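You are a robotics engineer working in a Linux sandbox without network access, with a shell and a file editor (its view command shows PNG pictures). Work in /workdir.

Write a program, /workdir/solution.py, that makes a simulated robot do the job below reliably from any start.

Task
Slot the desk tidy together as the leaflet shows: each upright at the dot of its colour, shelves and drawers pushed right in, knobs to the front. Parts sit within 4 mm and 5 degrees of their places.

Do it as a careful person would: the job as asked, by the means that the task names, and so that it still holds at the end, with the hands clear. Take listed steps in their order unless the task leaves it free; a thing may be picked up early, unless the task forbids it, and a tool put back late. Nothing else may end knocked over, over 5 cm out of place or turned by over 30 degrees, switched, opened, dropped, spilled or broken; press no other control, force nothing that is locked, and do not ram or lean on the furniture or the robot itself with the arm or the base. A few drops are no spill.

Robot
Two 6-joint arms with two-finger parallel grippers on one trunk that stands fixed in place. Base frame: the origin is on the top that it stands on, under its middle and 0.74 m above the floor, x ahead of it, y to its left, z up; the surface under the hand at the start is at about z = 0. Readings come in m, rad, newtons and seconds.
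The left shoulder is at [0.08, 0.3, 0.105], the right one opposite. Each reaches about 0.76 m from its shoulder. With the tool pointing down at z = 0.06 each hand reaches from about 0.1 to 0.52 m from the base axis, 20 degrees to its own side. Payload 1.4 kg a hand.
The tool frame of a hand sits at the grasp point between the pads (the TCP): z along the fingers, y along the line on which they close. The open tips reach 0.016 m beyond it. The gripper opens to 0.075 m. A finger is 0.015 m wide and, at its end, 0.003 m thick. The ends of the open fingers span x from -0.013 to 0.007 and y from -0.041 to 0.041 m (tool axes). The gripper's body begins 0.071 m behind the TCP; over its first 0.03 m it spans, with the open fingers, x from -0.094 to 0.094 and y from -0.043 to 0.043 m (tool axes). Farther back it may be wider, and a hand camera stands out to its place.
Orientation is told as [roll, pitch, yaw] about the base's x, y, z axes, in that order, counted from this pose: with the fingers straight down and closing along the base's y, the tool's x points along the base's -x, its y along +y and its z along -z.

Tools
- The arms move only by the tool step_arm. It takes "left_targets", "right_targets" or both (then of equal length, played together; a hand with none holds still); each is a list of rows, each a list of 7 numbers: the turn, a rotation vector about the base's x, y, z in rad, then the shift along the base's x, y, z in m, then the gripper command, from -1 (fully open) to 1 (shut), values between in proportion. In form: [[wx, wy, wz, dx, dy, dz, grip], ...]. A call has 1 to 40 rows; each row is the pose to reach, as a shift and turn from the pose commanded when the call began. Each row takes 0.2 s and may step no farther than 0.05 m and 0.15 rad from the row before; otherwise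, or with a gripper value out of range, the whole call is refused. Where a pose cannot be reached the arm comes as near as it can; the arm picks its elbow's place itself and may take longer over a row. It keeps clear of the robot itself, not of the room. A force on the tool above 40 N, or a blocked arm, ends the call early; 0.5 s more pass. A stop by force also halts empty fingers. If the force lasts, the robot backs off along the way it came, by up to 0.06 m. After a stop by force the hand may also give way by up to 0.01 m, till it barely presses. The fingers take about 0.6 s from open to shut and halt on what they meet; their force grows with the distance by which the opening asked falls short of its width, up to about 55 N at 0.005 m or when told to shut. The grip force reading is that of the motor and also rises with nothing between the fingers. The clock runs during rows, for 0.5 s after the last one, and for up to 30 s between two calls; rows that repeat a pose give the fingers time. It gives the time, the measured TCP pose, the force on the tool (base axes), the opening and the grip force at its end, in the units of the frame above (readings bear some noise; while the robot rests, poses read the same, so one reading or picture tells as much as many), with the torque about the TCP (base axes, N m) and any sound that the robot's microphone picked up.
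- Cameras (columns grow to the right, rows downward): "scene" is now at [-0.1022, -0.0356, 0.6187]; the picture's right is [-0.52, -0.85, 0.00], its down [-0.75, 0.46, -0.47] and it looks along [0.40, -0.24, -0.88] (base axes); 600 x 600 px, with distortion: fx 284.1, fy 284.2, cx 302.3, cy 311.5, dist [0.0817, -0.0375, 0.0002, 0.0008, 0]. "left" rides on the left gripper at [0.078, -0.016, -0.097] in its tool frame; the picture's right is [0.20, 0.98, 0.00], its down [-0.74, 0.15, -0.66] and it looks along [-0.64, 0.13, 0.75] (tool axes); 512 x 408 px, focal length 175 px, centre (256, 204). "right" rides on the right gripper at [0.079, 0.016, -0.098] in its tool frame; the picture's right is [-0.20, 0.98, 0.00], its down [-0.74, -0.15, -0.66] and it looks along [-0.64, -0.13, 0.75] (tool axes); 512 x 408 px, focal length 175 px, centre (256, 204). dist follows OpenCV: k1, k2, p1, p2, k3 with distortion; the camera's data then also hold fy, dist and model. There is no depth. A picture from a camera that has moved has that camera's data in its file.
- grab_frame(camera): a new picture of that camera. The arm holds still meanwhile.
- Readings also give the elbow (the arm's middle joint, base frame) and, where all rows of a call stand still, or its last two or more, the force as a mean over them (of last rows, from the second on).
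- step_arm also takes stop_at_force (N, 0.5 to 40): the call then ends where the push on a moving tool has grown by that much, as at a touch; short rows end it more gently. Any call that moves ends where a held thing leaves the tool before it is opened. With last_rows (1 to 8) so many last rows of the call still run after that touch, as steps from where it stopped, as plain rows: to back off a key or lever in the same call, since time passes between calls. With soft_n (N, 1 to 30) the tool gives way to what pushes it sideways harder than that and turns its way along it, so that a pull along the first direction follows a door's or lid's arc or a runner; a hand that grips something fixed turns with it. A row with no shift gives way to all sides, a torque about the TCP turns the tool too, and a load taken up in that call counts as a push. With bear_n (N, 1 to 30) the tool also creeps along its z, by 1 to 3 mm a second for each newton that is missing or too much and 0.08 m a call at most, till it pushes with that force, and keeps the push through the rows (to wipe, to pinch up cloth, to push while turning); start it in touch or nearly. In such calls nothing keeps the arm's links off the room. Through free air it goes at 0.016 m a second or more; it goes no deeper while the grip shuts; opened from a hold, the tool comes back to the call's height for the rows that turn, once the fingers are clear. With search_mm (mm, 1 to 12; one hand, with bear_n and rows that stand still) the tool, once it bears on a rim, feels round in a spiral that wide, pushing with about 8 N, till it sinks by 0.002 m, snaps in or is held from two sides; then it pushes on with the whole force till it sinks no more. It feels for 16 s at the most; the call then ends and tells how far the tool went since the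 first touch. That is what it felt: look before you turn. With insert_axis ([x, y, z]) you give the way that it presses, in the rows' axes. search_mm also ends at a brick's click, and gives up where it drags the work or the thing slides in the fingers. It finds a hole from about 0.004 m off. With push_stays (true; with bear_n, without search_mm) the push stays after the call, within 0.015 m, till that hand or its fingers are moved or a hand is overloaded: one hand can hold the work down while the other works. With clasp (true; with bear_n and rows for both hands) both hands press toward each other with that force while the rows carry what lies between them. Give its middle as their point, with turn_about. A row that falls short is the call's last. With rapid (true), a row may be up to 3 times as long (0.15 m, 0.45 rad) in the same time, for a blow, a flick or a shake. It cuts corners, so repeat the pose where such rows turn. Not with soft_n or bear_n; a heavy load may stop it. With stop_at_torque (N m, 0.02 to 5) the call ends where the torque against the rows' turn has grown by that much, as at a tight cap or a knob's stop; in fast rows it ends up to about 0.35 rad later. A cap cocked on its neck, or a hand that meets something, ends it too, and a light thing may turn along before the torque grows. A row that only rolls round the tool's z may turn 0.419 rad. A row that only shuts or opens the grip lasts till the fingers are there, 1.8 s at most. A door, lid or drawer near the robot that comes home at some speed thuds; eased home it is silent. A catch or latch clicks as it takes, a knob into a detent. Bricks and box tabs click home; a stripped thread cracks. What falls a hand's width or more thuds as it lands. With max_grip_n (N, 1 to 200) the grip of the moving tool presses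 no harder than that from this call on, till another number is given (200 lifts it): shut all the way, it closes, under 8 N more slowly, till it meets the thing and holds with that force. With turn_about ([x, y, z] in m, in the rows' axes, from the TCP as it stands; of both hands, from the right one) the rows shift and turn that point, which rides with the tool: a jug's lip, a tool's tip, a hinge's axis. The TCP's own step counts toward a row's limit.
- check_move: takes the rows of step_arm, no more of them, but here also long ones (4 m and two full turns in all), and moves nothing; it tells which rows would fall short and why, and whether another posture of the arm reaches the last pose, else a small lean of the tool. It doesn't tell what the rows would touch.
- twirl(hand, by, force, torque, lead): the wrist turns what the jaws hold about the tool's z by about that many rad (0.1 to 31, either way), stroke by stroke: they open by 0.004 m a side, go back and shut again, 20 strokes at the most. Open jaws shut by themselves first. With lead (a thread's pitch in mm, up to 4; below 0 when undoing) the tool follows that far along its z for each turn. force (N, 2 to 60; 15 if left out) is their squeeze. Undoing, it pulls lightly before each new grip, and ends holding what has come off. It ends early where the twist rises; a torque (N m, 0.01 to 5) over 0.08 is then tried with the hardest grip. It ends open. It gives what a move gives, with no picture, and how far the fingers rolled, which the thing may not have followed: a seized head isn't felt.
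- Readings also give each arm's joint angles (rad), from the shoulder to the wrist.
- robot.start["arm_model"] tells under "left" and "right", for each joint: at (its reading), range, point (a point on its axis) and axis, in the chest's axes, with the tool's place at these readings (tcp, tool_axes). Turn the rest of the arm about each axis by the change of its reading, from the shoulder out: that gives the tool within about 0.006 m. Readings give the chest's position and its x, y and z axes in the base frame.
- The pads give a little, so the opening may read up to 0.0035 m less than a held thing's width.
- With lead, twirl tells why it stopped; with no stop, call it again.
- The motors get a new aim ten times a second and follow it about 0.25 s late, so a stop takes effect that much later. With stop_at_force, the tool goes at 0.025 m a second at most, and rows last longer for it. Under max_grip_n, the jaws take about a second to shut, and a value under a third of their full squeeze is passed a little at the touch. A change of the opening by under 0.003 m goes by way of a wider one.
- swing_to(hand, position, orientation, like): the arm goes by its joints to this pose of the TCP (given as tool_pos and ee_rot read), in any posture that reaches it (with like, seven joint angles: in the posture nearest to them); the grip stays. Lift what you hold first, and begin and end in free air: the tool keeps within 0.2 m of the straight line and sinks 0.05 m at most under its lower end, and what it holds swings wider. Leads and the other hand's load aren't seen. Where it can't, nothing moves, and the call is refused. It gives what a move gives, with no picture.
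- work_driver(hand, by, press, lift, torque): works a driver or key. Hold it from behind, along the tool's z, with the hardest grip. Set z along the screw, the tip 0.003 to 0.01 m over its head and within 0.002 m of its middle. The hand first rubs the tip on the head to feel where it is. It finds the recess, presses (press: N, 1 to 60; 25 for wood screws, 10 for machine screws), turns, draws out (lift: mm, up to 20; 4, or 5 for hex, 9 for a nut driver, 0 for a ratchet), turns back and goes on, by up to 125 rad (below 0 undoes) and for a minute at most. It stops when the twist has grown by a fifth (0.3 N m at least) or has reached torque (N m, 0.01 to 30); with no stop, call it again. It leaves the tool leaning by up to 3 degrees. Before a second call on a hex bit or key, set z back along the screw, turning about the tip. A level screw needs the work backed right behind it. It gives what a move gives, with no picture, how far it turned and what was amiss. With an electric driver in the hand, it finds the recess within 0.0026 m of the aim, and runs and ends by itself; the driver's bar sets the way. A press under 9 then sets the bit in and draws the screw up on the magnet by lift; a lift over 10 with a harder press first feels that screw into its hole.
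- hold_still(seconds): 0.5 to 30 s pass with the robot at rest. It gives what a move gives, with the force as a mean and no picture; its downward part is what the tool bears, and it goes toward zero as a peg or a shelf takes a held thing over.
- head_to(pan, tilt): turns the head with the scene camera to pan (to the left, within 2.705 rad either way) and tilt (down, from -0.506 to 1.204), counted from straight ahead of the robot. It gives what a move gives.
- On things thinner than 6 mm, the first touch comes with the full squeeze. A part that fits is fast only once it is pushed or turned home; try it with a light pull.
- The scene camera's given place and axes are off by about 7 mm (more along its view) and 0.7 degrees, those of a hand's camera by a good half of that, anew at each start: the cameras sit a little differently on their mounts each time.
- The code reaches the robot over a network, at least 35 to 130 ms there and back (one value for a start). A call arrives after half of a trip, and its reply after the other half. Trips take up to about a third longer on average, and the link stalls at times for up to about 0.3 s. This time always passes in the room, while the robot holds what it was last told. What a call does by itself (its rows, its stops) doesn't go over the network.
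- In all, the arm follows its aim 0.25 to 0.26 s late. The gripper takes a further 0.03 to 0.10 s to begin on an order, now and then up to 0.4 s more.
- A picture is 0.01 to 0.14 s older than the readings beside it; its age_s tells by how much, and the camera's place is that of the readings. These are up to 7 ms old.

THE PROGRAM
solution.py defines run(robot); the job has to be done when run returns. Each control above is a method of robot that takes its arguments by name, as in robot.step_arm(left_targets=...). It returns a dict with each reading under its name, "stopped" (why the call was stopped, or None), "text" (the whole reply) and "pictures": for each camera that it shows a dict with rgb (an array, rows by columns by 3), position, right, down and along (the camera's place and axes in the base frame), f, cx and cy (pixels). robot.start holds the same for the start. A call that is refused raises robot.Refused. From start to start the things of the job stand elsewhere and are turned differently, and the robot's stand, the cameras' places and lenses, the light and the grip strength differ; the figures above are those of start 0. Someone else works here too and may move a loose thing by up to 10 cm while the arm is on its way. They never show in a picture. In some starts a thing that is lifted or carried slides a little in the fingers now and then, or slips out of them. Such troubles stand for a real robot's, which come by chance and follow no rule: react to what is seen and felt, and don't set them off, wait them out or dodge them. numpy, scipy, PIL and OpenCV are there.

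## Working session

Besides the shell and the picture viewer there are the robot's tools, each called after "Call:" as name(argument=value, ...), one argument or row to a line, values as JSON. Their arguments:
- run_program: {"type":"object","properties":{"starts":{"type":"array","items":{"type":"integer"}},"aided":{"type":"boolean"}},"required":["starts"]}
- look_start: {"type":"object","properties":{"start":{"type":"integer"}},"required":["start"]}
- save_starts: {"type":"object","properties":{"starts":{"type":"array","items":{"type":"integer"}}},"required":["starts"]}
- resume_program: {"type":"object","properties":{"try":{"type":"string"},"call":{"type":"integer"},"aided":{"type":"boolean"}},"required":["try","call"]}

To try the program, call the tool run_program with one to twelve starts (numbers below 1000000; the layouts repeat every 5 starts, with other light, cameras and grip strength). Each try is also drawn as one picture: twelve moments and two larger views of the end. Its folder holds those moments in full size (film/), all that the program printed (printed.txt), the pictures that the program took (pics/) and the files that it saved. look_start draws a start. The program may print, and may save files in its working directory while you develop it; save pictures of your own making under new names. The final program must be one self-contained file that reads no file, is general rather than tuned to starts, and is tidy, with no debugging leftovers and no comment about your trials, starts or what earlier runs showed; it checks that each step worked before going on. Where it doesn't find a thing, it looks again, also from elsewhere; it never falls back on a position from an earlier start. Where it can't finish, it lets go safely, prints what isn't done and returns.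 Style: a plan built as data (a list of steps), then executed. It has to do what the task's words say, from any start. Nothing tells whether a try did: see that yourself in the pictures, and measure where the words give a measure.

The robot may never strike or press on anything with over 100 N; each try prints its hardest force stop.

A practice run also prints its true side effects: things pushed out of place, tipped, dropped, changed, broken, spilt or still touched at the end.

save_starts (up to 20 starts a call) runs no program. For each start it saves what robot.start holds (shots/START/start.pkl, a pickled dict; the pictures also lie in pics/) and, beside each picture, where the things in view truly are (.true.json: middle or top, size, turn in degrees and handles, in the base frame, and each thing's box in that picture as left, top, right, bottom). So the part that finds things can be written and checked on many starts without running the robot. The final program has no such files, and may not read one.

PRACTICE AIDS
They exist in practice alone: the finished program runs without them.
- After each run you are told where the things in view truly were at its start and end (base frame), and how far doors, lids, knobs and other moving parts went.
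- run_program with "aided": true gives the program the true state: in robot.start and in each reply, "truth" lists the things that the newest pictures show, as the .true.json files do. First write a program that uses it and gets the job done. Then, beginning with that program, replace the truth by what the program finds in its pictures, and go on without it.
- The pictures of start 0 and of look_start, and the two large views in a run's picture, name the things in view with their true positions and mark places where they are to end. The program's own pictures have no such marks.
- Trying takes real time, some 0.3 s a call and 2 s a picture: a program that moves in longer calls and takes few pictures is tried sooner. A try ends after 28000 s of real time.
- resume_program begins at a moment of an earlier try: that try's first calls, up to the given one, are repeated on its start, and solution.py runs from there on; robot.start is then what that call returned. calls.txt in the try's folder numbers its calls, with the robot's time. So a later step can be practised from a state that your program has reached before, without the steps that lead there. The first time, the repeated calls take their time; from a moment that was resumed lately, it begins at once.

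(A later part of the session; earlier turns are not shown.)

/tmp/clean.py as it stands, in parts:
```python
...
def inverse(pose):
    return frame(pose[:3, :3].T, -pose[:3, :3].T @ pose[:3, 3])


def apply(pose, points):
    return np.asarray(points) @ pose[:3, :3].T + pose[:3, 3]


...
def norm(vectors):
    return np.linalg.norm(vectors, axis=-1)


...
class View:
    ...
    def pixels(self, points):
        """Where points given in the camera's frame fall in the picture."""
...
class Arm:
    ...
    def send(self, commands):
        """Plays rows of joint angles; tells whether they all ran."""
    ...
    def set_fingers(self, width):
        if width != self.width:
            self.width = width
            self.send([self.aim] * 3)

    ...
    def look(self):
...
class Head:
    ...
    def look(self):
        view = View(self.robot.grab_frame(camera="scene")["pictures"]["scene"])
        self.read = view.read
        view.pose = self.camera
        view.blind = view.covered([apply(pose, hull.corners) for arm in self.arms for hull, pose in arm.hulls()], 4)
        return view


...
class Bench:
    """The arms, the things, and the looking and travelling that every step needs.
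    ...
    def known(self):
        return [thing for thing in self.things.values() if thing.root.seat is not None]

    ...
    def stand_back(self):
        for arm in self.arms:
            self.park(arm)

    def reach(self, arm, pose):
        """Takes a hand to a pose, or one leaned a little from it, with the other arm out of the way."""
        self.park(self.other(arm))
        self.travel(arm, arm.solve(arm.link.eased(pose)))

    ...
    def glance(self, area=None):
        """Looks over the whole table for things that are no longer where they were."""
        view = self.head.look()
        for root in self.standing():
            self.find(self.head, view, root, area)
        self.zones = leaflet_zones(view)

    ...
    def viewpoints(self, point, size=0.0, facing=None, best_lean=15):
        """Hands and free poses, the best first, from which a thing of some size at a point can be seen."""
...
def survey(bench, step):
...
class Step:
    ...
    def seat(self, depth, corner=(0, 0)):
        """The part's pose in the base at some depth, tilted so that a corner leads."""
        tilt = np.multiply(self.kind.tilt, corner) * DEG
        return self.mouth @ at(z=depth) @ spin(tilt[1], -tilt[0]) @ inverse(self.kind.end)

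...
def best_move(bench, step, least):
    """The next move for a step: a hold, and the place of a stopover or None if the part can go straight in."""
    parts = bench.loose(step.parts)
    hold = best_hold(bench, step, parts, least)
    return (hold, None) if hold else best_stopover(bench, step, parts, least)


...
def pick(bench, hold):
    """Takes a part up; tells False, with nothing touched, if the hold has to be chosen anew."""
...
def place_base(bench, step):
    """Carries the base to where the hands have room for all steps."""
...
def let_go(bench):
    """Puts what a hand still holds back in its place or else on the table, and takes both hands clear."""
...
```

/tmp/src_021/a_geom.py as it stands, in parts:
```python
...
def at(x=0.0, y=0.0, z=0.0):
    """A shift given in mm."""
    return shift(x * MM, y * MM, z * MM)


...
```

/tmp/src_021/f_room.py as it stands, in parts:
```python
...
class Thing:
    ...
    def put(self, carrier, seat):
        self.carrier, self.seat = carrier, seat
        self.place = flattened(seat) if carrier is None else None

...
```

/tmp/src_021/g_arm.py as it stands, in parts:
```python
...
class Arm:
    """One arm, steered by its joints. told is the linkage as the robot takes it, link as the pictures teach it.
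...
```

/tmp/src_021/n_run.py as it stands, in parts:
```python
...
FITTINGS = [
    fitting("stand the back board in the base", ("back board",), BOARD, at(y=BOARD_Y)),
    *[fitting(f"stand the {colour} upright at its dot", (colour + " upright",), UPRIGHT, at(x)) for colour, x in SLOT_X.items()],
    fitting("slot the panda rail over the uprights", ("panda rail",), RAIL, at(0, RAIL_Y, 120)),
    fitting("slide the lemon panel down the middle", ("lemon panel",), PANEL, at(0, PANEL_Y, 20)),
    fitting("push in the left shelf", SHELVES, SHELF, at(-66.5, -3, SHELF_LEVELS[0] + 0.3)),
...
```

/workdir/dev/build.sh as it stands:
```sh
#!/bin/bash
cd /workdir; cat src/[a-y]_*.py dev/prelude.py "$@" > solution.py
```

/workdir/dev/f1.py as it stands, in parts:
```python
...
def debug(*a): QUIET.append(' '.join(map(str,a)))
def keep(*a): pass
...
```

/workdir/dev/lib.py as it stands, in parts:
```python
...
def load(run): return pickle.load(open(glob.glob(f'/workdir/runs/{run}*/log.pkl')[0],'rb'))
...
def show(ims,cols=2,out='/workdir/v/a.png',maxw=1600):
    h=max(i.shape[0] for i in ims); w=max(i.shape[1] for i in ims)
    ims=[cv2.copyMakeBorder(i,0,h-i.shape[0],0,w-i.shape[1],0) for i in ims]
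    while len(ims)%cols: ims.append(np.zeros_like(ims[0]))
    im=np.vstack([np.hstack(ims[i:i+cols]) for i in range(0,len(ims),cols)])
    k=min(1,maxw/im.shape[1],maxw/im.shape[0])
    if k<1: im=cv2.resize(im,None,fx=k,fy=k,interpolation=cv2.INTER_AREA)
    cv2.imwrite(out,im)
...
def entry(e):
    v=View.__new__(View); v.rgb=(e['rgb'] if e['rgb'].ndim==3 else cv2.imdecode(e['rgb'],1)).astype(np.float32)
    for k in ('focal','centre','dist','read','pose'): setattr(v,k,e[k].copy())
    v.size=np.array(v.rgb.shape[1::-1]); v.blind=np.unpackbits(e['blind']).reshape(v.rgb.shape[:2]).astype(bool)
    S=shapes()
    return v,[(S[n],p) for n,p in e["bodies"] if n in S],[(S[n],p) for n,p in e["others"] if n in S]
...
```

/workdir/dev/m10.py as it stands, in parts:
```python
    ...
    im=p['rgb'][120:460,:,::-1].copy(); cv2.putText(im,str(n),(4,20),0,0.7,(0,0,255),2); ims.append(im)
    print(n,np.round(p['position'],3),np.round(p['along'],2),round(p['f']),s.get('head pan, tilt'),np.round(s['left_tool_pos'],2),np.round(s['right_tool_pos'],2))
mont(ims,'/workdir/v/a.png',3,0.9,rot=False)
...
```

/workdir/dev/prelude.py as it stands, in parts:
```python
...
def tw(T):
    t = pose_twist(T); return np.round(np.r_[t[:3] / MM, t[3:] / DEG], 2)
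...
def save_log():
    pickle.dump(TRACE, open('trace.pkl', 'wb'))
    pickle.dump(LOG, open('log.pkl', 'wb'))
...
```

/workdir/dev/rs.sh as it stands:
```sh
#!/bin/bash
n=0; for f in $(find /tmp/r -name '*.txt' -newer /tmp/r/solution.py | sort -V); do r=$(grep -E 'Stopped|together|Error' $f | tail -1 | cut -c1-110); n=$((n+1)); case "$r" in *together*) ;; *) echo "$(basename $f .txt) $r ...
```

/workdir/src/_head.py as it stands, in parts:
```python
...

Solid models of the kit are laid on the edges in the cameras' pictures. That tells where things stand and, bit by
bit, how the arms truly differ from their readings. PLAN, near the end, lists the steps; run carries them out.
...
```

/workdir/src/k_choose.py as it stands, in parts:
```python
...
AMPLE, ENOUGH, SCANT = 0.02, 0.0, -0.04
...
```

```bash
cd /workdir && for s in 31 46 59 76; do echo "== $s"; grep -E "^layout|moved" /tmp/r/$s.txt | cut -c1-330; grep -E "base pose|rehearsal" /tmp/r/$s.txt | head -8 | cut -c1-170;  grep -E "rehearsal" /tmp/r/$s.txt | sed 's/\[.*//; s/.*rehearsal//' | sort | uniq -c; done; cat dev/r1.py
```

```text
== 31
layout 0.0 {'base': [302.0, 80.0, -77.0], 'long holder': [402.0, 387.0, -119.0], 'short holder': [144.0, -147.0, -56.0], 'shelf rest': [225.0, 367.0, -94.0], 'pink drawer': [218.0, -285.0, -94.0], 'mint drawer': [262.0, -379.0, -80.0], 'purple drawer': [411.0, -220.0, -64.0]}
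  42.2 base pose [325.    69.15   0.    -0.    -0.   -97.5 ] 0.038 [ 0.04 -0.    0.06  0.23  0.17 -0.01 -0.02  0.25  0.18  0.22  0.05  0.12  0.21]
  42.2 rehearsal fails stand the red upright at its dot [325.    69.15   0.    -0.    -0.   -97.5 ]
  42.2 base pose [ 295.     39.15    0.     -0.     -0.   -105.  ] 0.03 [ 0.05 -0.02  0.06  0.25  0.2  -0.01 -0.01  0.23  0.06  0.15  0.06  0.06  0.12]
  42.2 rehearsal fails stand the red upright at its dot [ 295.     39.15    0.     -0.     -0.   -105.  ]
  42.2 base pose [ 250.      9.15    0.     -0.     -0.   -135.  ] 0.012 [ 0.15 -0.02  0.16  0.2   0.12 -0.03  0.02  0.05  0.23  0.25 -0.01  0.05  0.06]
  42.2 rehearsal fails stand the red upright at its dot [ 250.      9.15    0.     -0.     -0.   -135.  ]
  42.2 base pose [ 310.    -20.85    0.     -0.     -0.   -157.5 ] 0.025 [ 0.12 -0.02  0.07 -0.01 -0.03 -0.06  0.03  0.25  0.22  0.22  0.08  0.05  0.06]
  42.2 rehearsal fails stand the red upright at its dot [ 310.    -20.85    0.     -0.     -0.   -157.5 ]
      6  fails slot the panda rail over the uprights 
     30  fails stand the back board in the base 
     54  fails stand the red upright at its dot 
== 46
layout 0.0 {'base': [302.0, 81.0, -104.0], 'long holder': [411.0, 410.0, -116.0], 'short holder': [297.0, -152.0, -73.0], 'shelf rest': [231.0, 358.0, -115.0], 'pink drawer': [236.0, -287.0, -110.0], 'mint drawer': [250.0, -378.0, -88.0], 'purple drawer': [447.0, -307.0, -73.0]}
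  42.6 base pose [355.    91.59   0.     0.     0.   -90.  ] 0.031 [ 0.03  0.02  0.14  0.23  0.23 -0.02 -0.04  0.25  0.25  0.25  0.07  0.13  0.25]
  42.6 rehearsal fails slot the panda rail over the uprights [355.    91.59   0.     0.     0.   -90.  ]
  42.6 base pose [340.    61.59   0.    -0.    -0.   -97.5 ] 0.014 [ 0.06  0.02  0.14  0.23  0.25 -0.03  0.01  0.25  0.23  0.23  0.07  0.09  0.24]
  42.6 rehearsal fails slot the panda rail over the uprights [340.    61.59   0.    -0.    -0.   -97.5 ]
  42.6 base pose [ 220.      1.59    0.     -0.     -0.   -142.5 ] 0.019 [ 0.16  0.05  0.08  0.03 -0.03 -0.01  0.03  0.01  0.23  0.25 -0.03  0.05  0.06]
  42.6 rehearsal fails stand the blue upright at its dot [ 220.      1.59    0.     -0.     -0.   -142.5 ]
  42.6 base pose [370.   136.59   0.     0.     0.   -82.5 ] 0.011 [ 0.03 -0.04  0.11  0.23  0.23  0.   -0.04  0.25  0.25  0.25  0.06  0.16  0.25]
  42.6 rehearsal fails stand the red upright at its dot [370.   136.59   0.     0.     0.   -82.5 ]
      3  fails slide the lemon panel down the middle 
     24  fails slot the panda rail over the uprights 
      3  fails stand the back board in the base 
      9  fails stand the blue upright at its dot 
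     24  fails stand the red upright at its dot 
== 59
moved purple drawer
layout 0.0 {'base': [278.0, 117.0, -114.0], 'long holder': [374.0, 414.0, -115.0], 'short holder': [326.0, -135.0, -75.0], 'shelf rest': [169.0, 386.0, -68.0], 'pink drawer': [178.0, -205.0, -69.0], 'mint drawer': [252.0, -392.0, -118.0], 'purple drawer': [443.0, -114.0, -121.0]}
  41.8 base pose [280.   121.29   0.     0.     0.   -90.  ] 0.025 [ 0.07  0.05  0.05  0.23  0.23 -0.02 -0.03  0.04  0.08  0.1   0.02  0.05  0.19]
  41.8 rehearsal fails slot the panda rail over the uprights [280.   121.29   0.     0.     0.   -90.  ]
  41.8 base pose [265.   106.29   0.    -0.    -0.   -97.5 ] 0.026 [ 0.08  0.05  0.02  0.22  0.23 -0.02 -0.03  0.04  0.07  0.08  0.    0.05  0.18]
  41.8 rehearsal fails slot the panda rail over the uprights [265.   106.29   0.    -0.    -0.   -97.5 ]
  41.8 base pose [340.   121.29   0.     0.     0.   -82.5 ] 0.03 [ 0.02  0.05  0.16  0.23  0.23 -0.07 -0.06  0.14  0.16  0.16  0.12  0.13  0.25]
  41.8 rehearsal fails stand the back board in the base [340.   121.29   0.     0.     0.   -82.5 ]
  41.8 base pose [265.    76.29   0.    -0.    -0.   -97.5 ] 0.015 [ 0.05  0.05  0.13  0.23  0.23 -0.03 -0.02  0.07  0.04  0.06  0.05 -0.01  0.1 ]
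  41.8 rehearsal fails slot the panda rail over the uprights [265.    76.29   0.    -0.    -0.   -97.5 ]
     54  fails slot the panda rail over the uprights 
      3  fails stand the back board in the base 
      9  fails stand the red upright at its dot 
     24  fails stand the yellow upright at its dot 
== 76
moved mint drawer
layout -0.4 {'base': [295.0, -275.0, -76.0], 'long holder': [407.0, 13.0, -107.0], 'short holder': [206.0, -546.0, -118.0], 'shelf rest': [189.0, -28.0, -101.0], 'pink drawer': [168.0, -685.0, -107.0], 'mint drawer': [343.0, -773.0, -72.0], 'purple drawer': [477.0, -656.0, -61.0]}
  35.6 base pose [ 325.  -315.1    0.    -0.    -0.  -172.5] 0.017 [0.22 0.2  0.24 0.23 0.16 0.24 0.24 0.21 0.15 0.17 0.13 0.05 0.05]
  35.6 rehearsal fails push in the mint drawer [ 325.  -315.1    0.    -0.    -0.  -172.5]
  35.6 base pose [ 325.  -270.1    0.    -0.    -0.  -135. ] 0.015 [0.23 0.25 0.25 0.25 0.25 0.22 0.24 0.25 0.17 0.16 0.25 0.02 0.07]
  35.6 rehearsal fails push in the lower right shelf [ 325.  -270.1    0.    -0.    -0.  -135. ]
  35.6 base pose [ 325.  -360.1    0.    -0.    -0.  -165. ] 0.013 [0.23 0.25 0.25 0.25 0.23 0.25 0.23 0.25 0.21 0.18 0.25 0.04 0.1 ]
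  35.6 rehearsal fails push in the mint drawer [ 325.  -360.1    0.    -0.    -0.  -165. ]
  35.6 base pose [ 325.  -285.1    0.     0.     0.   -82.5] 0.032 [ 0.22  0.25  0.25  0.25  0.25  0.05  0.05 -0.    0.02  0.15 -0.01 -0.02  0.02]
  35.6 rehearsal fails push in the left shelf [ 325.  -285.1    0.     0.     0.   -82.5]
     36  fails push in the left shelf 
     33  fails push in the lower right shelf 
     39  fails push in the mint drawer 
     18  fails slide the lemon panel down the middle 
from lib import *
import ast,re
debug=lambda *a:None
def from_log(s):
    b=Bench(FakeRobot); set_layout(b,3)
    line=[l for l in open(f'/tmp/r/{s}.txt') if l.startswith('layout')][0]
    L=ast.literal_eval(line[line.index('{'):])
    for k,(x,y,w) in L.items(): b.things[k].put(None,on_table(x*MM,y*MM,w*DEG))
    return b
if __name__=='__main__':
  for s in sys.argv[1:]:
    b=from_log(s)
    poses,gaps=base_poses(b,WORKING_AREA.dots(0.02),0.01)
    if not len(poses): print(s,'no free poses'); continue
    sc=step_scores(b,poses)
    print(s,len(poses),'best per step',sc.max(1).round(2),'best min',sc.min(0).max().round(2),'carry',carries(b,poses)[1].max().round(2))
```

```bash
cd /workdir && cat > dev/e5.py <<'EOF'
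# drop test: how do parts land, and what do the cameras show
class Dropped(Exception): pass
FAR_AT = [None]
_move = Arm.move
def move(arm, path):
    if FAR_AT[0] is None: return _move(arm, path)
    path = np.array(path); pos = arm.link.pose(path)[:, :3, 3]
    n = max(2, int(np.searchsorted(np.r_[0, np.cumsum(norm(np.diff(pos, axis=0)))], FAR_AT[0]))); FAR_AT[0] = None
    _move(arm, path[:n]); arm.set_fingers(min(arm.opening + 0.008, 0.075)); arm.send([arm.aim] * 3)
    raise Dropped()
Arm.move = move
def peek(*a): pass
def peek_push(*a): pass
def run(robot):
    b = Bench(robot); rng = np.random.default_rng(int(abs(robot.start['left_tool_pos'][0] * 1e4 + robot.start['right_tool_pos'][1] * 1e4 + robot.start['pictures']['scene']['rgb'].sum())))
    out = []
    try:
        survey(b, None); place_base(b, None)
        for step in [FITTINGS[k] for k in (10, 11, 12, 7, 8, 6, 5, int(rng.integers(1, 5)))]:
            try:
                b.stand_back(); b.glance()
                hold, stop = best_move(b, step, SCANT)
                if not pick(b, hold): continue
                part = hold.part; far = FAR_AT[0] = rng.uniform(0.03, 0.22)
                try:
                    b.reach(hold.arm, (b.base.pose @ step.seat(-25) if stop is None else at(z=25) @ (stop[1] if stop[0] is None else stop[0].pose @ stop[1])) @ inverse(part.seat))
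                except Dropped: pass
                pose = part.pose; debug('DROP', part.name, round(far, 2), tw(pose)); b.hold = None
                part.put(*hold.origin); origin = part.pose; hold.arm.set_fingers(0.04)
                views = []
                for arm, p in islice(b.viewpoints(np.array([*apply(pose, part.shape.middle)[:2], 0.12]), 0.12), 3):
                    b.reach(arm, p); views.append(arm.look())
                b.stand_back(); views.append(b.head.look())
                for v in views: keep('drop ' + part.name, v, [(part.shape, pose), (part.shape, origin)], [t.body for t in b.known() if t is not part])
                part.put(b.base, at(z=-500))
            except Trouble as t:
                debug('TROUBLE', t); FAR_AT[0] = None; let_go(b)
    finally: save_log()
EOF
dev/build.sh dev/e5.py; dev/rs.sh | tail -4
```

```text
59 Stopped: there is no place for the base at which the hands reach all parts. Not done: set the base down within
76 Stopped: there is no place for the base at which the hands reach all parts. Not done: set the base down within
88 
of 89
```

Call:
run_program(
  starts=[2,3,4,6,0],
)

```text
start 2: the program crashed; ended at 352 s after 179 calls; force stops 0; side effects: none; picture: runs/023_start2/film.png
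truly, at the start (base frame, m): desk tidy base middle [0.248, 0.089, 0.01], turned -84.0 degrees; red-dot upright middle [0.199, -0.124, 0.077], turned -88.0 degrees; yellow-dot upright middle [0.202, -0.2, 0.077], turned -88.0 degrees; green-dot upright middle [0.197, -0.086, 0.077], turned -88.0 degrees; blue-dot upright middle [0.2, -0.162, 0.077], turned -88.0 degrees; back board middle [0.452, 0.361, 0.065], turned -94.0 degrees; panda rail middle [0.416, 0.364, 0.039], turned -94.0 degrees; lemon panel middle [0.38, 0.366, 0.042], turned -94.0 degrees; small shelf board middle [0.232, 0.453, 0.017], turned -85.0 degrees; small shelf board middle [0.24, 0.366, 0.017], turned -85.0 degrees; small shelf board middle [0.248, 0.278, 0.017], turned -85.0 degrees; pink mini drawer middle [0.224, -0.276, 0.018], turned -92.0 degrees; green mini drawer middle [0.199, -0.367, 0.018], turned -89.0 degrees; purple mini drawer middle [0.362, -0.252, 0.018], turned -83.0 degrees; long board holder middle [0.416, 0.364, 0.01], turned -94.0 degrees; shelf rest middle [0.24, 0.366, 0.007], turned -85.0 degrees
truly, at the end (base frame, m): desk tidy base middle [0.373, 0.08, 0.01], turned -90.0 degrees; red-dot upright middle [0.199, -0.124, 0.077], turned -88.0 degrees; yellow-dot upright middle [0.202, -0.2, 0.077], turned -88.0 degrees; green-dot upright middle [0.197, -0.086, 0.077], turned -88.0 degrees; blue-dot upright middle [0.2, -0.162, 0.077], turned -88.0 degrees; back board middle [0.452, 0.361, 0.065], turned -94.0 degrees; panda rail middle [0.417, 0.364, 0.039], turned -94.0 degrees; lemon panel middle [0.392, 0.338, 0.048], turned 3.0 degrees; small shelf board middle [0.327, 0.4, 0.015], turned -137.0 degrees; small shelf board middle [0.232, 0.45, 0.017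], turned -85.0 degrees; small shelf board middle [0.248, 0.278, 0.017], turned -85.0 degrees; pink mini drawer middle [0.224, -0.24, 0.025], turned 94.0 degrees; green mini drawer middle [0.386, -0.347, 0.018], turned -86.0 degrees; purple mini drawer middle [0.473, -0.265, 0.018], turned -46.0 degrees
Traceback (most recent call last):
  File "solution.py", line 2633, in run
    hold, stop = best_move(b, step, SCANT)
    ^^^^^^^^^^
TypeError: cannot unpack non-iterable NoneType object

start 3: the program crashed; ended at 135 s after 59 calls; force stops 0; side effects: dt drawer pink is still touched; picture: runs/023_start3/film.png
truly, at the start (base frame, m): desk tidy base middle [0.247, 0.114, 0.01], turned -91.0 degrees; red-dot upright middle [0.227, -0.102, 0.077], turned -73.0 degrees; yellow-dot upright middle [0.249, -0.175, 0.077], turned -73.0 degrees; green-dot upright middle [0.216, -0.065, 0.077], turned -73.0 degrees; blue-dot upright middle [0.238, -0.138, 0.077], turned -73.0 degrees; back board middle [0.457, 0.387, 0.065], turned -90.0 degrees; panda rail middle [0.421, 0.387, 0.039], turned -90.0 degrees; lemon panel middle [0.385, 0.387, 0.042], turned -90.0 degrees; small shelf board middle [0.203, 0.491, 0.017], turned -77.0 degrees; small shelf board middle [0.223, 0.405, 0.017], turned -77.0 degrees; small shelf board middle [0.244, 0.32, 0.017], turned -77.0 degrees; pink mini drawer middle [0.22, -0.269, 0.018], turned -87.0 degrees; green mini drawer middle [0.197, -0.368, 0.018], turned -118.0 degrees; purple mini drawer middle [0.405, -0.18, 0.018], turned -102.0 degrees; long board holder middle [0.421, 0.387, 0.01], turned -90.0 degrees; shelf rest middle [0.223, 0.405, 0.007], turned -77.0 degrees
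truly, at the end (base frame, m): desk tidy base middle [0.327, 0.158, 0.01], turned -37.0 degrees; red-dot upright middle [0.227, -0.102, 0.077], turned -73.0 degrees; yellow-dot upright middle [0.249, -0.175, 0.077], turned -73.0 degrees; green-dot upright middle [0.216, -0.065, 0.077], turned -73.0 degrees; blue-dot upright middle [0.238, -0.138, 0.077], turned -73.0 degrees; back board middle [0.457, 0.387, 0.065], turned -90.0 degrees; panda rail middle [0.421, 0.387, 0.039], turned -90.0 degrees; lemon panel middle [0.385, 0.387, 0.042], turned -90.0 degrees; small shelf board middle [0.203, 0.491, 0.017], turned -77.0 degrees; small shelf board middle [0.223, 0.405, 0.017], turned -77.0 degrees; small shelf board middle [0.244, 0.32, 0.017], turned -77.0 degrees; pink mini drawer middle [0.254, -0.36, 0.657], turned -107.0 degrees; green mini drawer middle [0.197, -0.368, 0.018], turned -118.0 degrees; purple mini drawer middle [0.405, -0.18, 0.018], turned -102.0 degrees
Traceback (most recent call last):
  File "solution.py", line 2633, in run
    hold, stop = best_move(b, step, SCANT)
    ^^^^^^^^^^
TypeError: cannot unpack non-iterable NoneType object

start 4: the program crashed; ended at 140 s after 61 calls; force stops 0; side effects: dt drawer pink is still touched; picture: runs/023_start4/film.png
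truly, at the start (base frame, m): desk tidy base middle [0.259, 0.105, 0.01], turned -112.0 degrees; red-dot upright middle [0.136, -0.113, 0.077], turned -68.0 degrees; yellow-dot upright middle [0.164, -0.184, 0.077], turned -68.0 degrees; green-dot upright middle [0.122, -0.078, 0.077], turned -68.0 degrees; blue-dot upright middle [0.15, -0.148, 0.077], turned -68.0 degrees; back board middle [0.42, 0.413, 0.065], turned -75.0 degrees; panda rail middle [0.386, 0.404, 0.039], turned -75.0 degrees; lemon panel middle [0.351, 0.395, 0.042], turned -75.0 degrees; small shelf board middle [0.209, 0.471, 0.017], turned -101.0 degrees; small shelf board middle [0.192, 0.385, 0.017], turned -101.0 degrees; small shelf board middle [0.175, 0.298, 0.017], turned -101.0 degrees; pink mini drawer middle [0.237, -0.275, 0.018], turned -94.0 degrees; green mini drawer middle [0.254, -0.379, 0.018], turned -55.0 degrees; purple mini drawer middle [0.48, -0.176, 0.018], turned -73.0 degrees; long board holder middle [0.386, 0.404, 0.01], turned -75.0 degrees; desk tidy leaflet middle [0.61, 0.181, 0.133], turned -86.0 degrees
truly, at the end (base frame, m): desk tidy base middle [0.338, 0.08, 0.01], turned -75.0 degrees; red-dot upright middle [0.136, -0.113, 0.077], turned -68.0 degrees; yellow-dot upright middle [0.164, -0.184, 0.077], turned -68.0 degrees; green-dot upright middle [0.122, -0.078, 0.077], turned -68.0 degrees; blue-dot upright middle [0.15, -0.148, 0.077], turned -68.0 degrees; back board middle [0.42, 0.413, 0.065], turned -75.0 degrees; panda rail middle [0.386, 0.404, 0.039], turned -75.0 degrees; lemon panel middle [0.351, 0.395, 0.042], turned -75.0 degrees; small shelf board middle [0.209, 0.471, 0.017], turned -101.0 degrees; small shelf board middle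 [0.192, 0.385, 0.017], turned -101.0 degrees; small shelf board middle [0.175, 0.298, 0.017], turned -101.0 degrees; pink mini drawer middle [0.214, -0.353, 0.667], turned -109.0 degrees; green mini drawer middle [0.254, -0.379, 0.018], turned -55.0 degrees; purple mini drawer middle [0.48, -0.176, 0.018], turned -73.0 degrees
Traceback (most recent call last):
  File "solution.py", line 2633, in run
    hold, stop = best_move(b, step, SCANT)
    ^^^^^^^^^^
TypeError: cannot unpack non-iterable NoneType object

start 6: the program crashed; ended at 374 s after 181 calls; force stops 0; side effects: none; picture: runs/023_start6/film.png
truly, at the start (base frame, m): desk tidy base middle [0.297, 0.102, 0.01], turned -74.0 degrees; red-dot upright middle [0.307, -0.114, 0.077], turned -65.0 degrees; yellow-dot upright middle [0.34, -0.183, 0.077], turned -65.0 degrees; green-dot upright middle [0.292, -0.08, 0.077], turned -65.0 degrees; blue-dot upright middle [0.323, -0.149, 0.077], turned -65.0 degrees; back board middle [0.423, 0.403, 0.065], turned -89.0 degrees; panda rail middle [0.387, 0.402, 0.039], turned -89.0 degrees; lemon panel middle [0.351, 0.402, 0.042], turned -89.0 degrees; small shelf board middle [0.163, 0.462, 0.017], turned -69.0 degrees; small shelf board middle [0.194, 0.38, 0.017], turned -69.0 degrees; small shelf board middle [0.225, 0.297, 0.017], turned -69.0 degrees; pink mini drawer middle [0.205, -0.274, 0.018], turned -92.0 degrees; green mini drawer middle [0.276, -0.393, 0.018], turned -54.0 degrees; purple mini drawer middle [0.416, -0.303, 0.018], turned -103.0 degrees; long board holder middle [0.387, 0.402, 0.01], turned -89.0 degrees; short board holder middle [0.318, -0.13, 0.01], turned -65.0 degrees
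truly, at the end (base frame, m): desk tidy base middle [0.328, 0.138, 0.01], turned -52.0 degrees; red-dot upright middle [0.307, -0.114, 0.077], turned -65.0 degrees; yellow-dot upright middle [0.34, -0.183, 0.077], turned -65.0 degrees; green-dot upright middle [0.292, -0.08, 0.077], turned -65.0 degrees; blue-dot upright middle [0.323, -0.149, 0.077], turned -65.0 degrees; back board middle [0.423, 0.403, 0.065], turned -89.0 degrees; panda rail middle [0.387, 0.402, 0.039], turned -89.0 degrees; lemon panel middle [0.305, 0.338, 0.015], turned -97.0 degrees; small shelf board middle [0.174, 0.522, 0.012], turned -78.0 degrees; small shelf board middle [0.169, 0.457, 0.017], turned -75.0 degrees; small shelf board middle [0.225, 0.297, 0.017], turned -69.0 degrees; pink mini drawer middle [0.252, -0.266, 0.018], turned -114.0 degrees; green mini drawer middle [0.344, -0.42, 0.018], turned -49.0 degrees; purple mini drawer middle [0.485, -0.239, 0.025], turned 11.0 degrees
Traceback (most recent call last):
  File "solution.py", line 2633, in run
    hold, stop = best_move(b, step, SCANT)
    ^^^^^^^^^^
TypeError: cannot unpack non-iterable NoneType object

start 0: the program crashed; ended at 570 s after 248 calls; force stops 0; side effects: none; picture: runs/023_start0/film.png
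truly, at the start (base frame, m): desk tidy base middle [0.257, -0.309, 0.01], turned -95.0 degrees; red-dot upright middle [0.324, -0.507, 0.077], turned -90.0 degrees; yellow-dot upright middle [0.324, -0.583, 0.077], turned -90.0 degrees; green-dot upright middle [0.324, -0.468, 0.077], turned -90.0 degrees; blue-dot upright middle [0.324, -0.545, 0.077], turned -90.0 degrees; back board middle [0.456, -0.064, 0.065], turned -93.0 degrees; panda rail middle [0.42, -0.063, 0.039], turned -93.0 degrees; lemon panel middle [0.384, -0.061, 0.042], turned -93.0 degrees; small shelf board middle [0.134, 0.071, 0.017], turned -65.0 degrees; small shelf board middle [0.171, -0.009, 0.017], turned -65.0 degrees; small shelf board middle [0.209, -0.088, 0.017], turned -65.0 degrees; pink mini drawer middle [0.18, -0.607, 0.018], turned -117.0 degrees; green mini drawer middle [0.194, -0.76, 0.018], turned -120.0 degrees; purple mini drawer middle [0.452, -0.693, 0.018], turned -85.0 degrees; short board holder middle [0.327, -0.526, 0.01], turned -90.0 degrees; long board holder middle [0.42, -0.063, 0.01], turned -93.0 degrees
truly, at the end (base frame, m): desk tidy base middle [0.333, 0.244, 0.01], turned -15.0 degrees; red-dot upright middle [0.324, -0.507, 0.077], turned -90.0 degrees; yellow-dot upright middle [0.324, -0.583, 0.077], turned -90.0 degrees; green-dot upright middle [0.324, -0.468, 0.077], turned -90.0 degrees; blue-dot upright middle [0.324, -0.545, 0.077], turned -90.0 degrees; back board middle [0.456, -0.064, 0.065], turned -93.0 degrees; panda rail middle [0.42, -0.063, 0.039], turned -93.0 degrees; lemon panel middle [0.348, 0.079, 0.014], turned -27.0 degrees; small shelf board middle [0.134, 0.071, 0.017], turned -65.0 degrees; small shelf board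 middle [0.23, 0.007, 0.014], turned -53.0 degrees; small shelf board middle [0.215, -0.054, 0.019], turned -60.0 degrees; pink mini drawer middle [0.201, -0.634, 0.018], turned -120.0 degrees; green mini drawer middle [0.263, -0.768, 0.018], turned -102.0 degrees; purple mini drawer middle [0.461, -0.689, 0.018], turned -71.0 degrees
Traceback (most recent call last):
  File "solution.py", line 2633, in run
    hold, stop = best_move(b, step, SCANT)
    ^^^^^^^^^^
TypeError: cannot unpack non-iterable NoneType object
```

```bash
cd /workdir && grep -E "DROP|gripped|TROUBLE|hold |stopover|NOTE" runs/023_start3/debug.txt runs/023_start2/debug.txt -h | cut -c1-200; tail -22 runs/023_start3/debug.txt | cut -c1-160;  tail -12 runs/023_start2/debug.txt | cut -c1-160
```

```text
  47.6 hold stand the back board in the base back board left 2 14 0.19
  47.6 hold stand the red upright at its dot red upright right 5 14 0.2
  47.6 hold stand the yellow upright at its dot yellow upright right 3 14 0.11
  47.6 hold stand the green upright at its dot green upright right 3 14 0.22
  47.6 hold stand the blue upright at its dot blue upright right 3 14 0.22
  47.6 hold slot the panda rail over the uprights panda rail left 0 14 0.21
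  47.6 hold slide the lemon panel down the middle lemon panel left 2 84 0.19
  47.6 hold push in the left shelf shelf 1 left 1 42 0.12
  47.6 hold push in the lower right shelf shelf 2 left 1 42 0.24
  47.6 stopover shelf 2 left 0.19 [205.42 493.65  14.     0.     0.   -76.8 ]
  47.6 hold push in the lower right shelf shelf 2 right 0 58 0.25
  47.6 hold push in the upper right shelf shelf 3 left 3 60 0.16
  47.6 stopover shelf 3 left 0.16 [388.51 344.    20.    -0.    -0.   -90.37]
  47.6 hold push in the upper right shelf shelf 3 right 0 72 0.25
  47.6 hold push in the pink drawer pink drawer right 0 40 0.25
  47.6 stopover pink drawer right 0.21 [ 270.   -290.14    0.     -0.     -0.   -135.  ]
  47.6 hold push in the pink drawer pink drawer right 0 40 0.25
  47.6 hold push in the mint drawer mint drawer right 0 40 0.25
  47.6 stopover mint drawer right 0.17 [ 270.   -350.14    0.      0.      0.    -45.  ]
  47.6 hold push in the mint drawer mint drawer right 0 40 0.25
  47.6 hold push in the purple drawer purple drawer right 0 56 0.25
  63.0 gripped base [ 0.85 -0.6  -0.54  0.09  0.06 -0.05] 0.0634
  77.8 hold stand the back board in the base back board left 2 14 0.18
  77.8 hold stand the red upright at its dot red upright right 5 14 0.21
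  77.8 hold stand the yellow upright at its dot yellow upright right 3 14 0.11
  77.8 hold stand the green upright at its dot green upright right 3 14 0.22
  77.8 hold stand the blue upright at its dot blue upright right 3 14 0.22
  77.8 hold slot the panda rail over the uprights panda rail left 4 14 0.22
  77.8 hold slide the lemon panel down the middle lemon panel left 2 84 0.2
  77.8 hold push in the left shelf shelf 1 left 1 42 0.12
  77.8 hold push in the lower right shelf shelf 2 left 1 42 0.24
  77.8 stopover shelf 2 left 0.18 [205.47 492.27  14.     0.     0.   -76.88]
  77.8 hold push in the lower right shelf shelf 2 right 0 58 0.25
  77.8 hold push in the upper right shelf shelf 3 right 0 72 0.25
  77.8 stopover shelf 3 left 0.16 [197.19 -83.22  20.     0.     0.   -73.52]
  77.8 hold push in the upper right shelf shelf 3 right 0 72 0.25
  77.8 hold push in the pink drawer pink drawer right 0 40 0.25
  77.8 stopover pink drawer right 0.21 [ 270.   -291.56    0.     -0.     -0.   -135.  ]
  77.8 hold push in the pink drawer pink drawer right 0 40 0.25
  77.8 hold push in the mint drawer mint drawer right 0 40 0.25
  77.8 stopover mint drawer right 0.17 [ 270.   -351.56    0.      0.      0.    -45.  ]
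  77.8 hold push in the mint drawer mint drawer right 0 40 0.25
  77.8 hold push in the purple drawer purple drawer right 0 56 0.25
  89.2 hold push in the pink drawer pink drawer right 0 40 0.25
  89.2 stopover pink drawer right 0.21 [ 330.   -291.93    0.      0.      0.    -45.  ]
 107.8 gripped pink drawer [ 0.7  -0.12 -0.31  0.11  0.12  0.07] 0.048
 116.4 DROP pink drawer 0.14 [ 328.74 -290.93   25.9    -0.03    0.25  -44.87]
  48.4 hold stand the back board in the base back board left 2 14 0.2
  48.4 hold stand the red upright at its dot red upright right 5 14 0.14
  48.4 hold stand the yellow upright at its dot yellow upright right 3 14 0.19
  48.4 hold stand the green upright at its dot green upright right 2 14 0.22
  48.4 hold stand the blue upright at its dot blue upright right 2 14 0.23
  48.4 hold slot the panda rail over the uprights panda rail left 4 14 0.21
  48.4 hold slide the lemon panel down the middle lemon panel left 2 84 0.19
  48.4 hold push in the left shelf shelf 1 left 0 58 0.22
  48.4 hold push in the lower right shelf shelf 2 left 0 58 0.22
  48.4 stopover shelf 2 left 0.15 [224.31 462.19  14.     0.     0.   -84.16]
  48.4 hold push in the lower right shelf shelf 2 left 0 58 0.25
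  48.4 hold stand the back board in the base back board left 0 14 0.13
  48.4 hold stand the red upright at its dot red upright left 4 14 0.11
  48.4 hold stand the yellow upright at its dot yellow upright right 3 14 0.19
  48.4 hold stand the green upright at its dot green upright right 2 14 0.22
  48.4 hold stand the blue upright at its dot blue upright right 2 14 0.23
  48.4 hold slot the panda rail over the uprights panda rail left 6 14 0.09
  48.4 hold slide the lemon panel down the middle lemon panel left 12 34 0.13
  48.4 hold push in the left shelf shelf 1 left 0 58 0.22
  48.4 hold push in the lower right shelf shelf 2 left 0 58 0.22
  48.4 stopover shelf 2 left 0.15 [224.31 462.19  14.     0.     0.   -84.16]
  48.4 hold push in the lower right shelf shelf 2 left 0 58 0.25
  48.4 hold push in the upper right shelf shelf 3 left 0 72 0.22
  48.4 stopover shelf 3 left 0.15 [224.31 462.19  14.     0.     0.   -84.16]
  48.4 hold push in the upper right shelf shelf 3 left 0 72 0.25
  48.4 hold push in the pink drawer pink drawer left 0 40 0.25
  48.4 stopover pink drawer right 0.15 [ 350.  -144.7    0.    -0.    -0.  -112.5]
  48.4 hold push in the pink drawer pink drawer left 0 40 0.25
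  48.4 hold push in the mint drawer mint drawer right 0 40 0.23
  48.4 stopover mint drawer right 0.16 [ 250.  -304.7    0.    -0.    -0.  -135. ]
  48.4 hold push in the mint drawer mint drawer left 0 40 0.25
  48.4 hold push in the purple drawer purple drawer right 0 56 0.25
  64.7 gripped base [ 0.81 -0.11  0.56  0.03  0.05  0.04] 0.0633
  80.5 hold stand the back board in the base back board left 0 14 0.11
  80.5 hold stand the red upright at its dot red upright left 4 14 0.14
  80.5 hold stand the yellow upright at its dot yellow upright right 3 14 0.19
  80.5 hold stand the green upright at its dot green upright right 2 14 0.23
  80.5 hold stand the blue upright at its dot blue upright right 2 14 0.23
  80.5 hold slot the panda rail over the uprights panda rail left 6 14 0.12
  80.5 hold slide the lemon panel down the middle lemon panel left 12 34 0.12
  80.5 hold push in the left shelf shelf 1 left 0 58 0.2
  80.5 hold push in the lower right shelf shelf 3 left 0 58 0.24
  80.5 stopover shelf 3 left 0.17 [376.91 323.68  20.    -0.    -0.   -94.17]
  80.5 hold push in the lower right shelf shelf 3 left 0 58 0.25
  80.5 hold push in the upper right shelf shelf 2 left 0 72 0.2
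  80.5 stopover shelf 2 left 0.15 [231.43 457.    14.     0.     0.   -85.03]
  80.5 hold push in the upper right shelf shelf 2 left 0 72 0.25
  80.5 hold push in the pink drawer pink drawer left 0 40 0.25
  80.5 stopover pink drawer right 0.14 [ 330.   -148.74    0.     -0.     -0.   -135.  ]
  80.5 hold push in the pink drawer pink drawer left 0 40 0.25
  80.5 hold push in the mint drawer mint drawer right 0 40 0.23
  80.5 stopover mint drawer right 0.15 [ 250.   -308.74    0.     -0.     -0.   -135.  ]
  80.5 hold push in the mint drawer mint drawer left 0 40 0.25
  80.5 hold push in the purple drawer purple drawer right 0 56 0.22
  90.9 hold push in the pink drawer pink drawer left 0 40 0.25
  90.9 stopover pink drawer right 0.14 [ 350.   -129.17    0.     -0.     -0.   -135.  ]
 109.1 gripped pink drawer [ 0.17 -0.47  0.46  0.11 -0.06  0.17] 0.048
 116.7 DROP pink drawer 0.08 [ 292.38 -276.21   80.94   12.07  -11.5   -91.  ]
 133.6 hold push in the mint drawer mint drawer right 0 40 0.21
 133.6 stopover mint drawer right 0.14 [ 250.  -329.5    0.     0.     0.   -45. ]
 151.1 gripped mint drawer [-1.12  0.69  0.05 -0.33 -0.08  0.03] 0.0483
 159.4 DROP mint drawer 0.16 [ 248.85 -327.95   23.83    0.34    0.39  -45.71]
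 168.5 NOTE stopped in row 16 (right hand): the held thing left the tool; the commanded pose is now the measured one ["right joints allow a turn about the tool's z of: [1.222, -1.396]", 'heard: thud',
 168.5 TROUBLE the right arm was stopped on its way
 173.8 hold push in the purple drawer purple drawer right 2 46 0.22
 190.5 gripped purple drawer [ 0.97 -0.2  -0.07  0.12  0.17  0.01] 0.048
 197.0 NOTE None ["right joints allow a turn about the tool's z of: [2.269, -1.92]", 'heard: thud']
 198.1 DROP purple drawer 0.12 [ 447.74 -241.52  109.85   13.67  -15.78  -76.41]
 217.2 hold push in the left shelf shelf 1 left 0 58 0.21
 232.4 gripped shelf 1 [-0.37 -0.43 -0.23 -0.2   0.29  0.13] 0.0558
 240.2 NOTE None ["left joints allow a turn about the tool's z of: [1.571, -2.967]", 'heard: thud']
 241.4 DROP shelf 1 0.18 [308.47 427.36 210.15  24.25 -20.73 -87.15]
 260.5 hold push in the lower right shelf shelf 2 left 0 58 0.21
 260.5 stopover shelf 2 left 0.15 [231.91 457.21  14.     0.     0.   -84.98]
 279.1 gripped shelf 2 [ 1.33  0.09 -0.13  0.13  0.07  0.  ] 0.0555
 286.8 DROP shelf 2 0.22 [231.49 454.67  36.93  -0.58   0.33 -85.13]
 304.0 hold slide the lemon panel down the middle lemon panel left 12 34 0.13
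 325.6 gripped lemon panel [ 1.22  1.02  3.91 -0.23 -0.17  0.28] 0.0055
 334.0 DROP lemon panel 0.11 [379.88 277.52  78.19   2.32   3.29 -92.22]
 121.7 travel right 0.025 2 0.18 [ 0.16 -0.35  1.72  1.29  1.82  0.44]
 124.6 travel right 0.025 2 0.19 [-0.13 -0.35  1.72  1.29  1.34 -0.44]
 127.7 travel right 0.025 2 0.57 [-0.3  -0.87  1.9  -0.5   1.57  0.  ]
 134.7 find head base 0.74 395 [ 0.01  0.31  0.12  0.   -0.01 -0.  ]
 134.7   learn base 0 0.1
 134.7   offsets [ 1.07 -0.9   5.22 -0.26  0.21 -0.11] place [326.85 158.43 -37.28] seen [0. 0. 0. 0. 0. 0.]
 134.7 find head shelf rest 0.83 277 [-0.12 -0.07 -0.23 -0.01 -0.01  0.04]
 134.7   learn shelf rest 0 0.1
 134.7   offsets [ 1.08 -0.91  5.21 -0.26  0.21 -0.1 ] place [224.92 406.91 -76.85] seen [0. 0. 0. 0. 0. 0.]
 134.7 find head long holder 0.79 392 [-0.02  0.03  0.31  0.02 -0.    0.01]
 134.7   learn long holder 0 0.1
 134.7   offsets [ 1.08 -0.91  5.22 -0.26  0.21 -0.1 ] place [421.2  387.24 -90.45] seen [0. 0. 0. 0. 0. 0.]
 134.7 find head short holder 0.71 595 [-0.66 -0.46 -0.3   0.01  0.09  0.05]
 134.7   learn short holder 0 0.6
 134.7   offsets [ 1.09 -0.93  5.23 -0.26  0.22 -0.11] place [ 235.32 -118.44  -73.58] seen [0. 0. 0. 0. 0. 0.]
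 134.7 find head mint drawer 0.93 68 [ 0.06 -0.01  0.03  0.   -0.01  0.06]
 134.7   learn mint drawer 0 0.0
 134.7   offsets [ 1.09 -0.93  5.23 -0.26  0.22 -0.11] place [ 200.74 -368.96 -118.67] seen [0. 0. 0. 0. 0. 0.]
 134.7 find head purple drawer 0.79 86 [ 0.33  0.33  0.11  0.01 -0.02  0.27]
 134.7   learn purple drawer 0 0.3
 134.7   offsets [ 1.1  -0.93  5.23 -0.26  0.22 -0.11] place [ 409.45 -180.32 -103.54] seen [0. 0. 0. 0. 0. 0.]
 134.7 zones [array([-1.05, -0.55]), array([-0.17,  0.37]), array([0.75, 1.03])]
 352.2   learn long holder 0 0.1
 352.2   offsets [ 2.97 -4.42 12.13  0.01  0.77  0.09] place [415.2  364.42 -94.24] seen [0. 0. 0. 0. 0. 0.]
 352.2 find head short holder 0.7 672 [-0.37 -0.05  0.49  0.    0.06 -0.01]
 352.2   learn short holder 0 0.6
 352.2   offsets [ 2.97 -4.42 12.14  0.01  0.77  0.08] place [ 198.59 -140.83  -88.09] seen [0. 0. 0. 0. 0. 0.]
 352.2 find head mint drawer 0.07 75 [ 2.05  3.69  0.57  0.05 -0.04 -0.29]
 352.2    candidate 0.01 0.46 68 [ 239.   -228.      0.      0.      0.    -76.87] [ 232.31 -237.13    0.43    0.35   -0.25  -88.93]
 352.2    candidate 0.0 0.2 65 [ 239.   -223.      0.      0.      0.    -64.87] [ 230.42 -229.15   -0.27    0.22   -0.11  -67.51]
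 352.2    candidate 0.0 0.0 0 [ 135.   -390.      0.     -0.     -0.   -172.87] [ 135.   -390.      0.     -0.     -0.   -172.87]
 352.2    candidate 0.0 0.0 0 [ 135.   -395.      0.     -0.     -0.   -160.87] [ 135.   -395.      0.     -0.     -0.   -160.87]
 352.2 locate mint drawer 0.0 [0. 0. 0. 0. 0. 0.]
 352.2 zones [array([-1.05, -0.55]), array([-0.29,  0.25]), array([0.75, 1.03])]
```

```bash
cd /workdir && cat > dev/d1.py <<'EOF'
from lib import *
ims=[]
for run in sys.argv[1:]:
    L=[e for e in load(run) if e['tag'].startswith('drop') and 'drawer' not in e['tag']]
    for k in range(0,len(L),4):
        for e in (L[k],L[k+3]):
            v,b,o=entry(e); im=v.rgb[...,::-1].astype(np.uint8)
            c=v.pixels(apply(inverse(v.pose),b[0][1][:3,3]*(1,1,0))).astype(int); r=130 if e is L[k] else 75
            im=cv2.copyMakeBorder(im,r,r,r,r,0)[c[1]:c[1]+2*r,c[0]:c[0]+2*r]
            im=cv2.resize(im,(400,400),interpolation=cv2.INTER_CUBIC); cv2.putText(im,run[4:]+e['tag'][4:],(5,15),0,.5,(0,255,255)); ims.append(im)
show(ims,4,maxw=1700)
EOF
cd dev; python3 d1.py 023_start2 023_start6 023_start0
```

```text
(no output)
```

View /workdir/v/a.png

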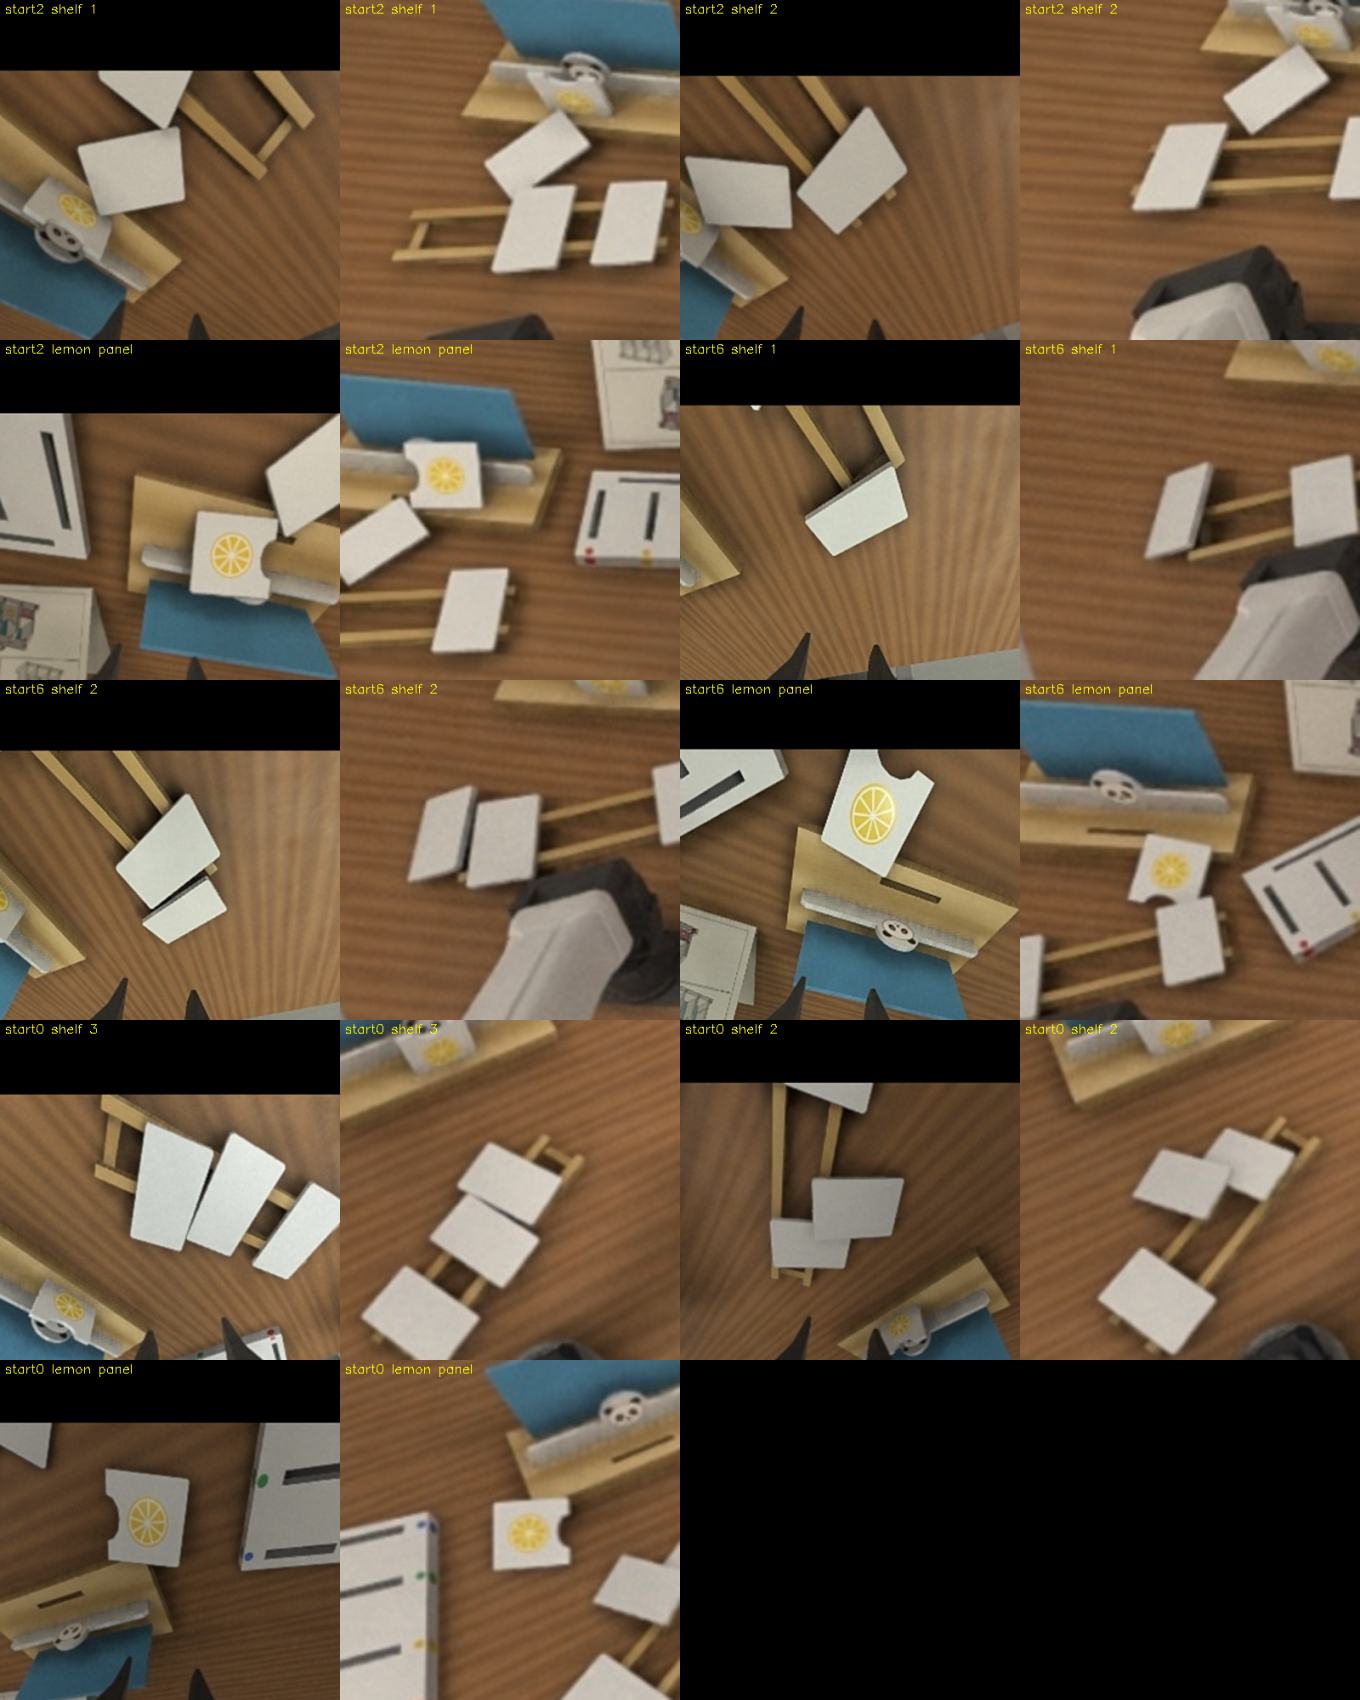

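```bash
cd /workdir && python3 - <<'EOF'
s=open('dev/e5.py').read()
s=s.replace("(10, 11, 12, 7, 8, 6, 5, int(rng.integers(1, 5)))","(int(rng.integers(1, 5)), 0, 5, 12, 7, int(rng.integers(1, 5)))")
s=s.replace("hold, stop = best_move(b, step, SCANT)\n                if not pick","hold, stop = best_move(b, step, SCANT) or (None, None)\n                if not hold or not pick")
s=s.replace("; hold.arm.set_fingers(0.04)","")
open('dev/e5.py','w').write(s)
EOF
dev/build.sh dev/e5.py; dev/rs.sh | tail -3
```

```text
88 Stopped: there is no place for the base at which the hands reach all parts. Not done: set the base down within
100 
of 101
```

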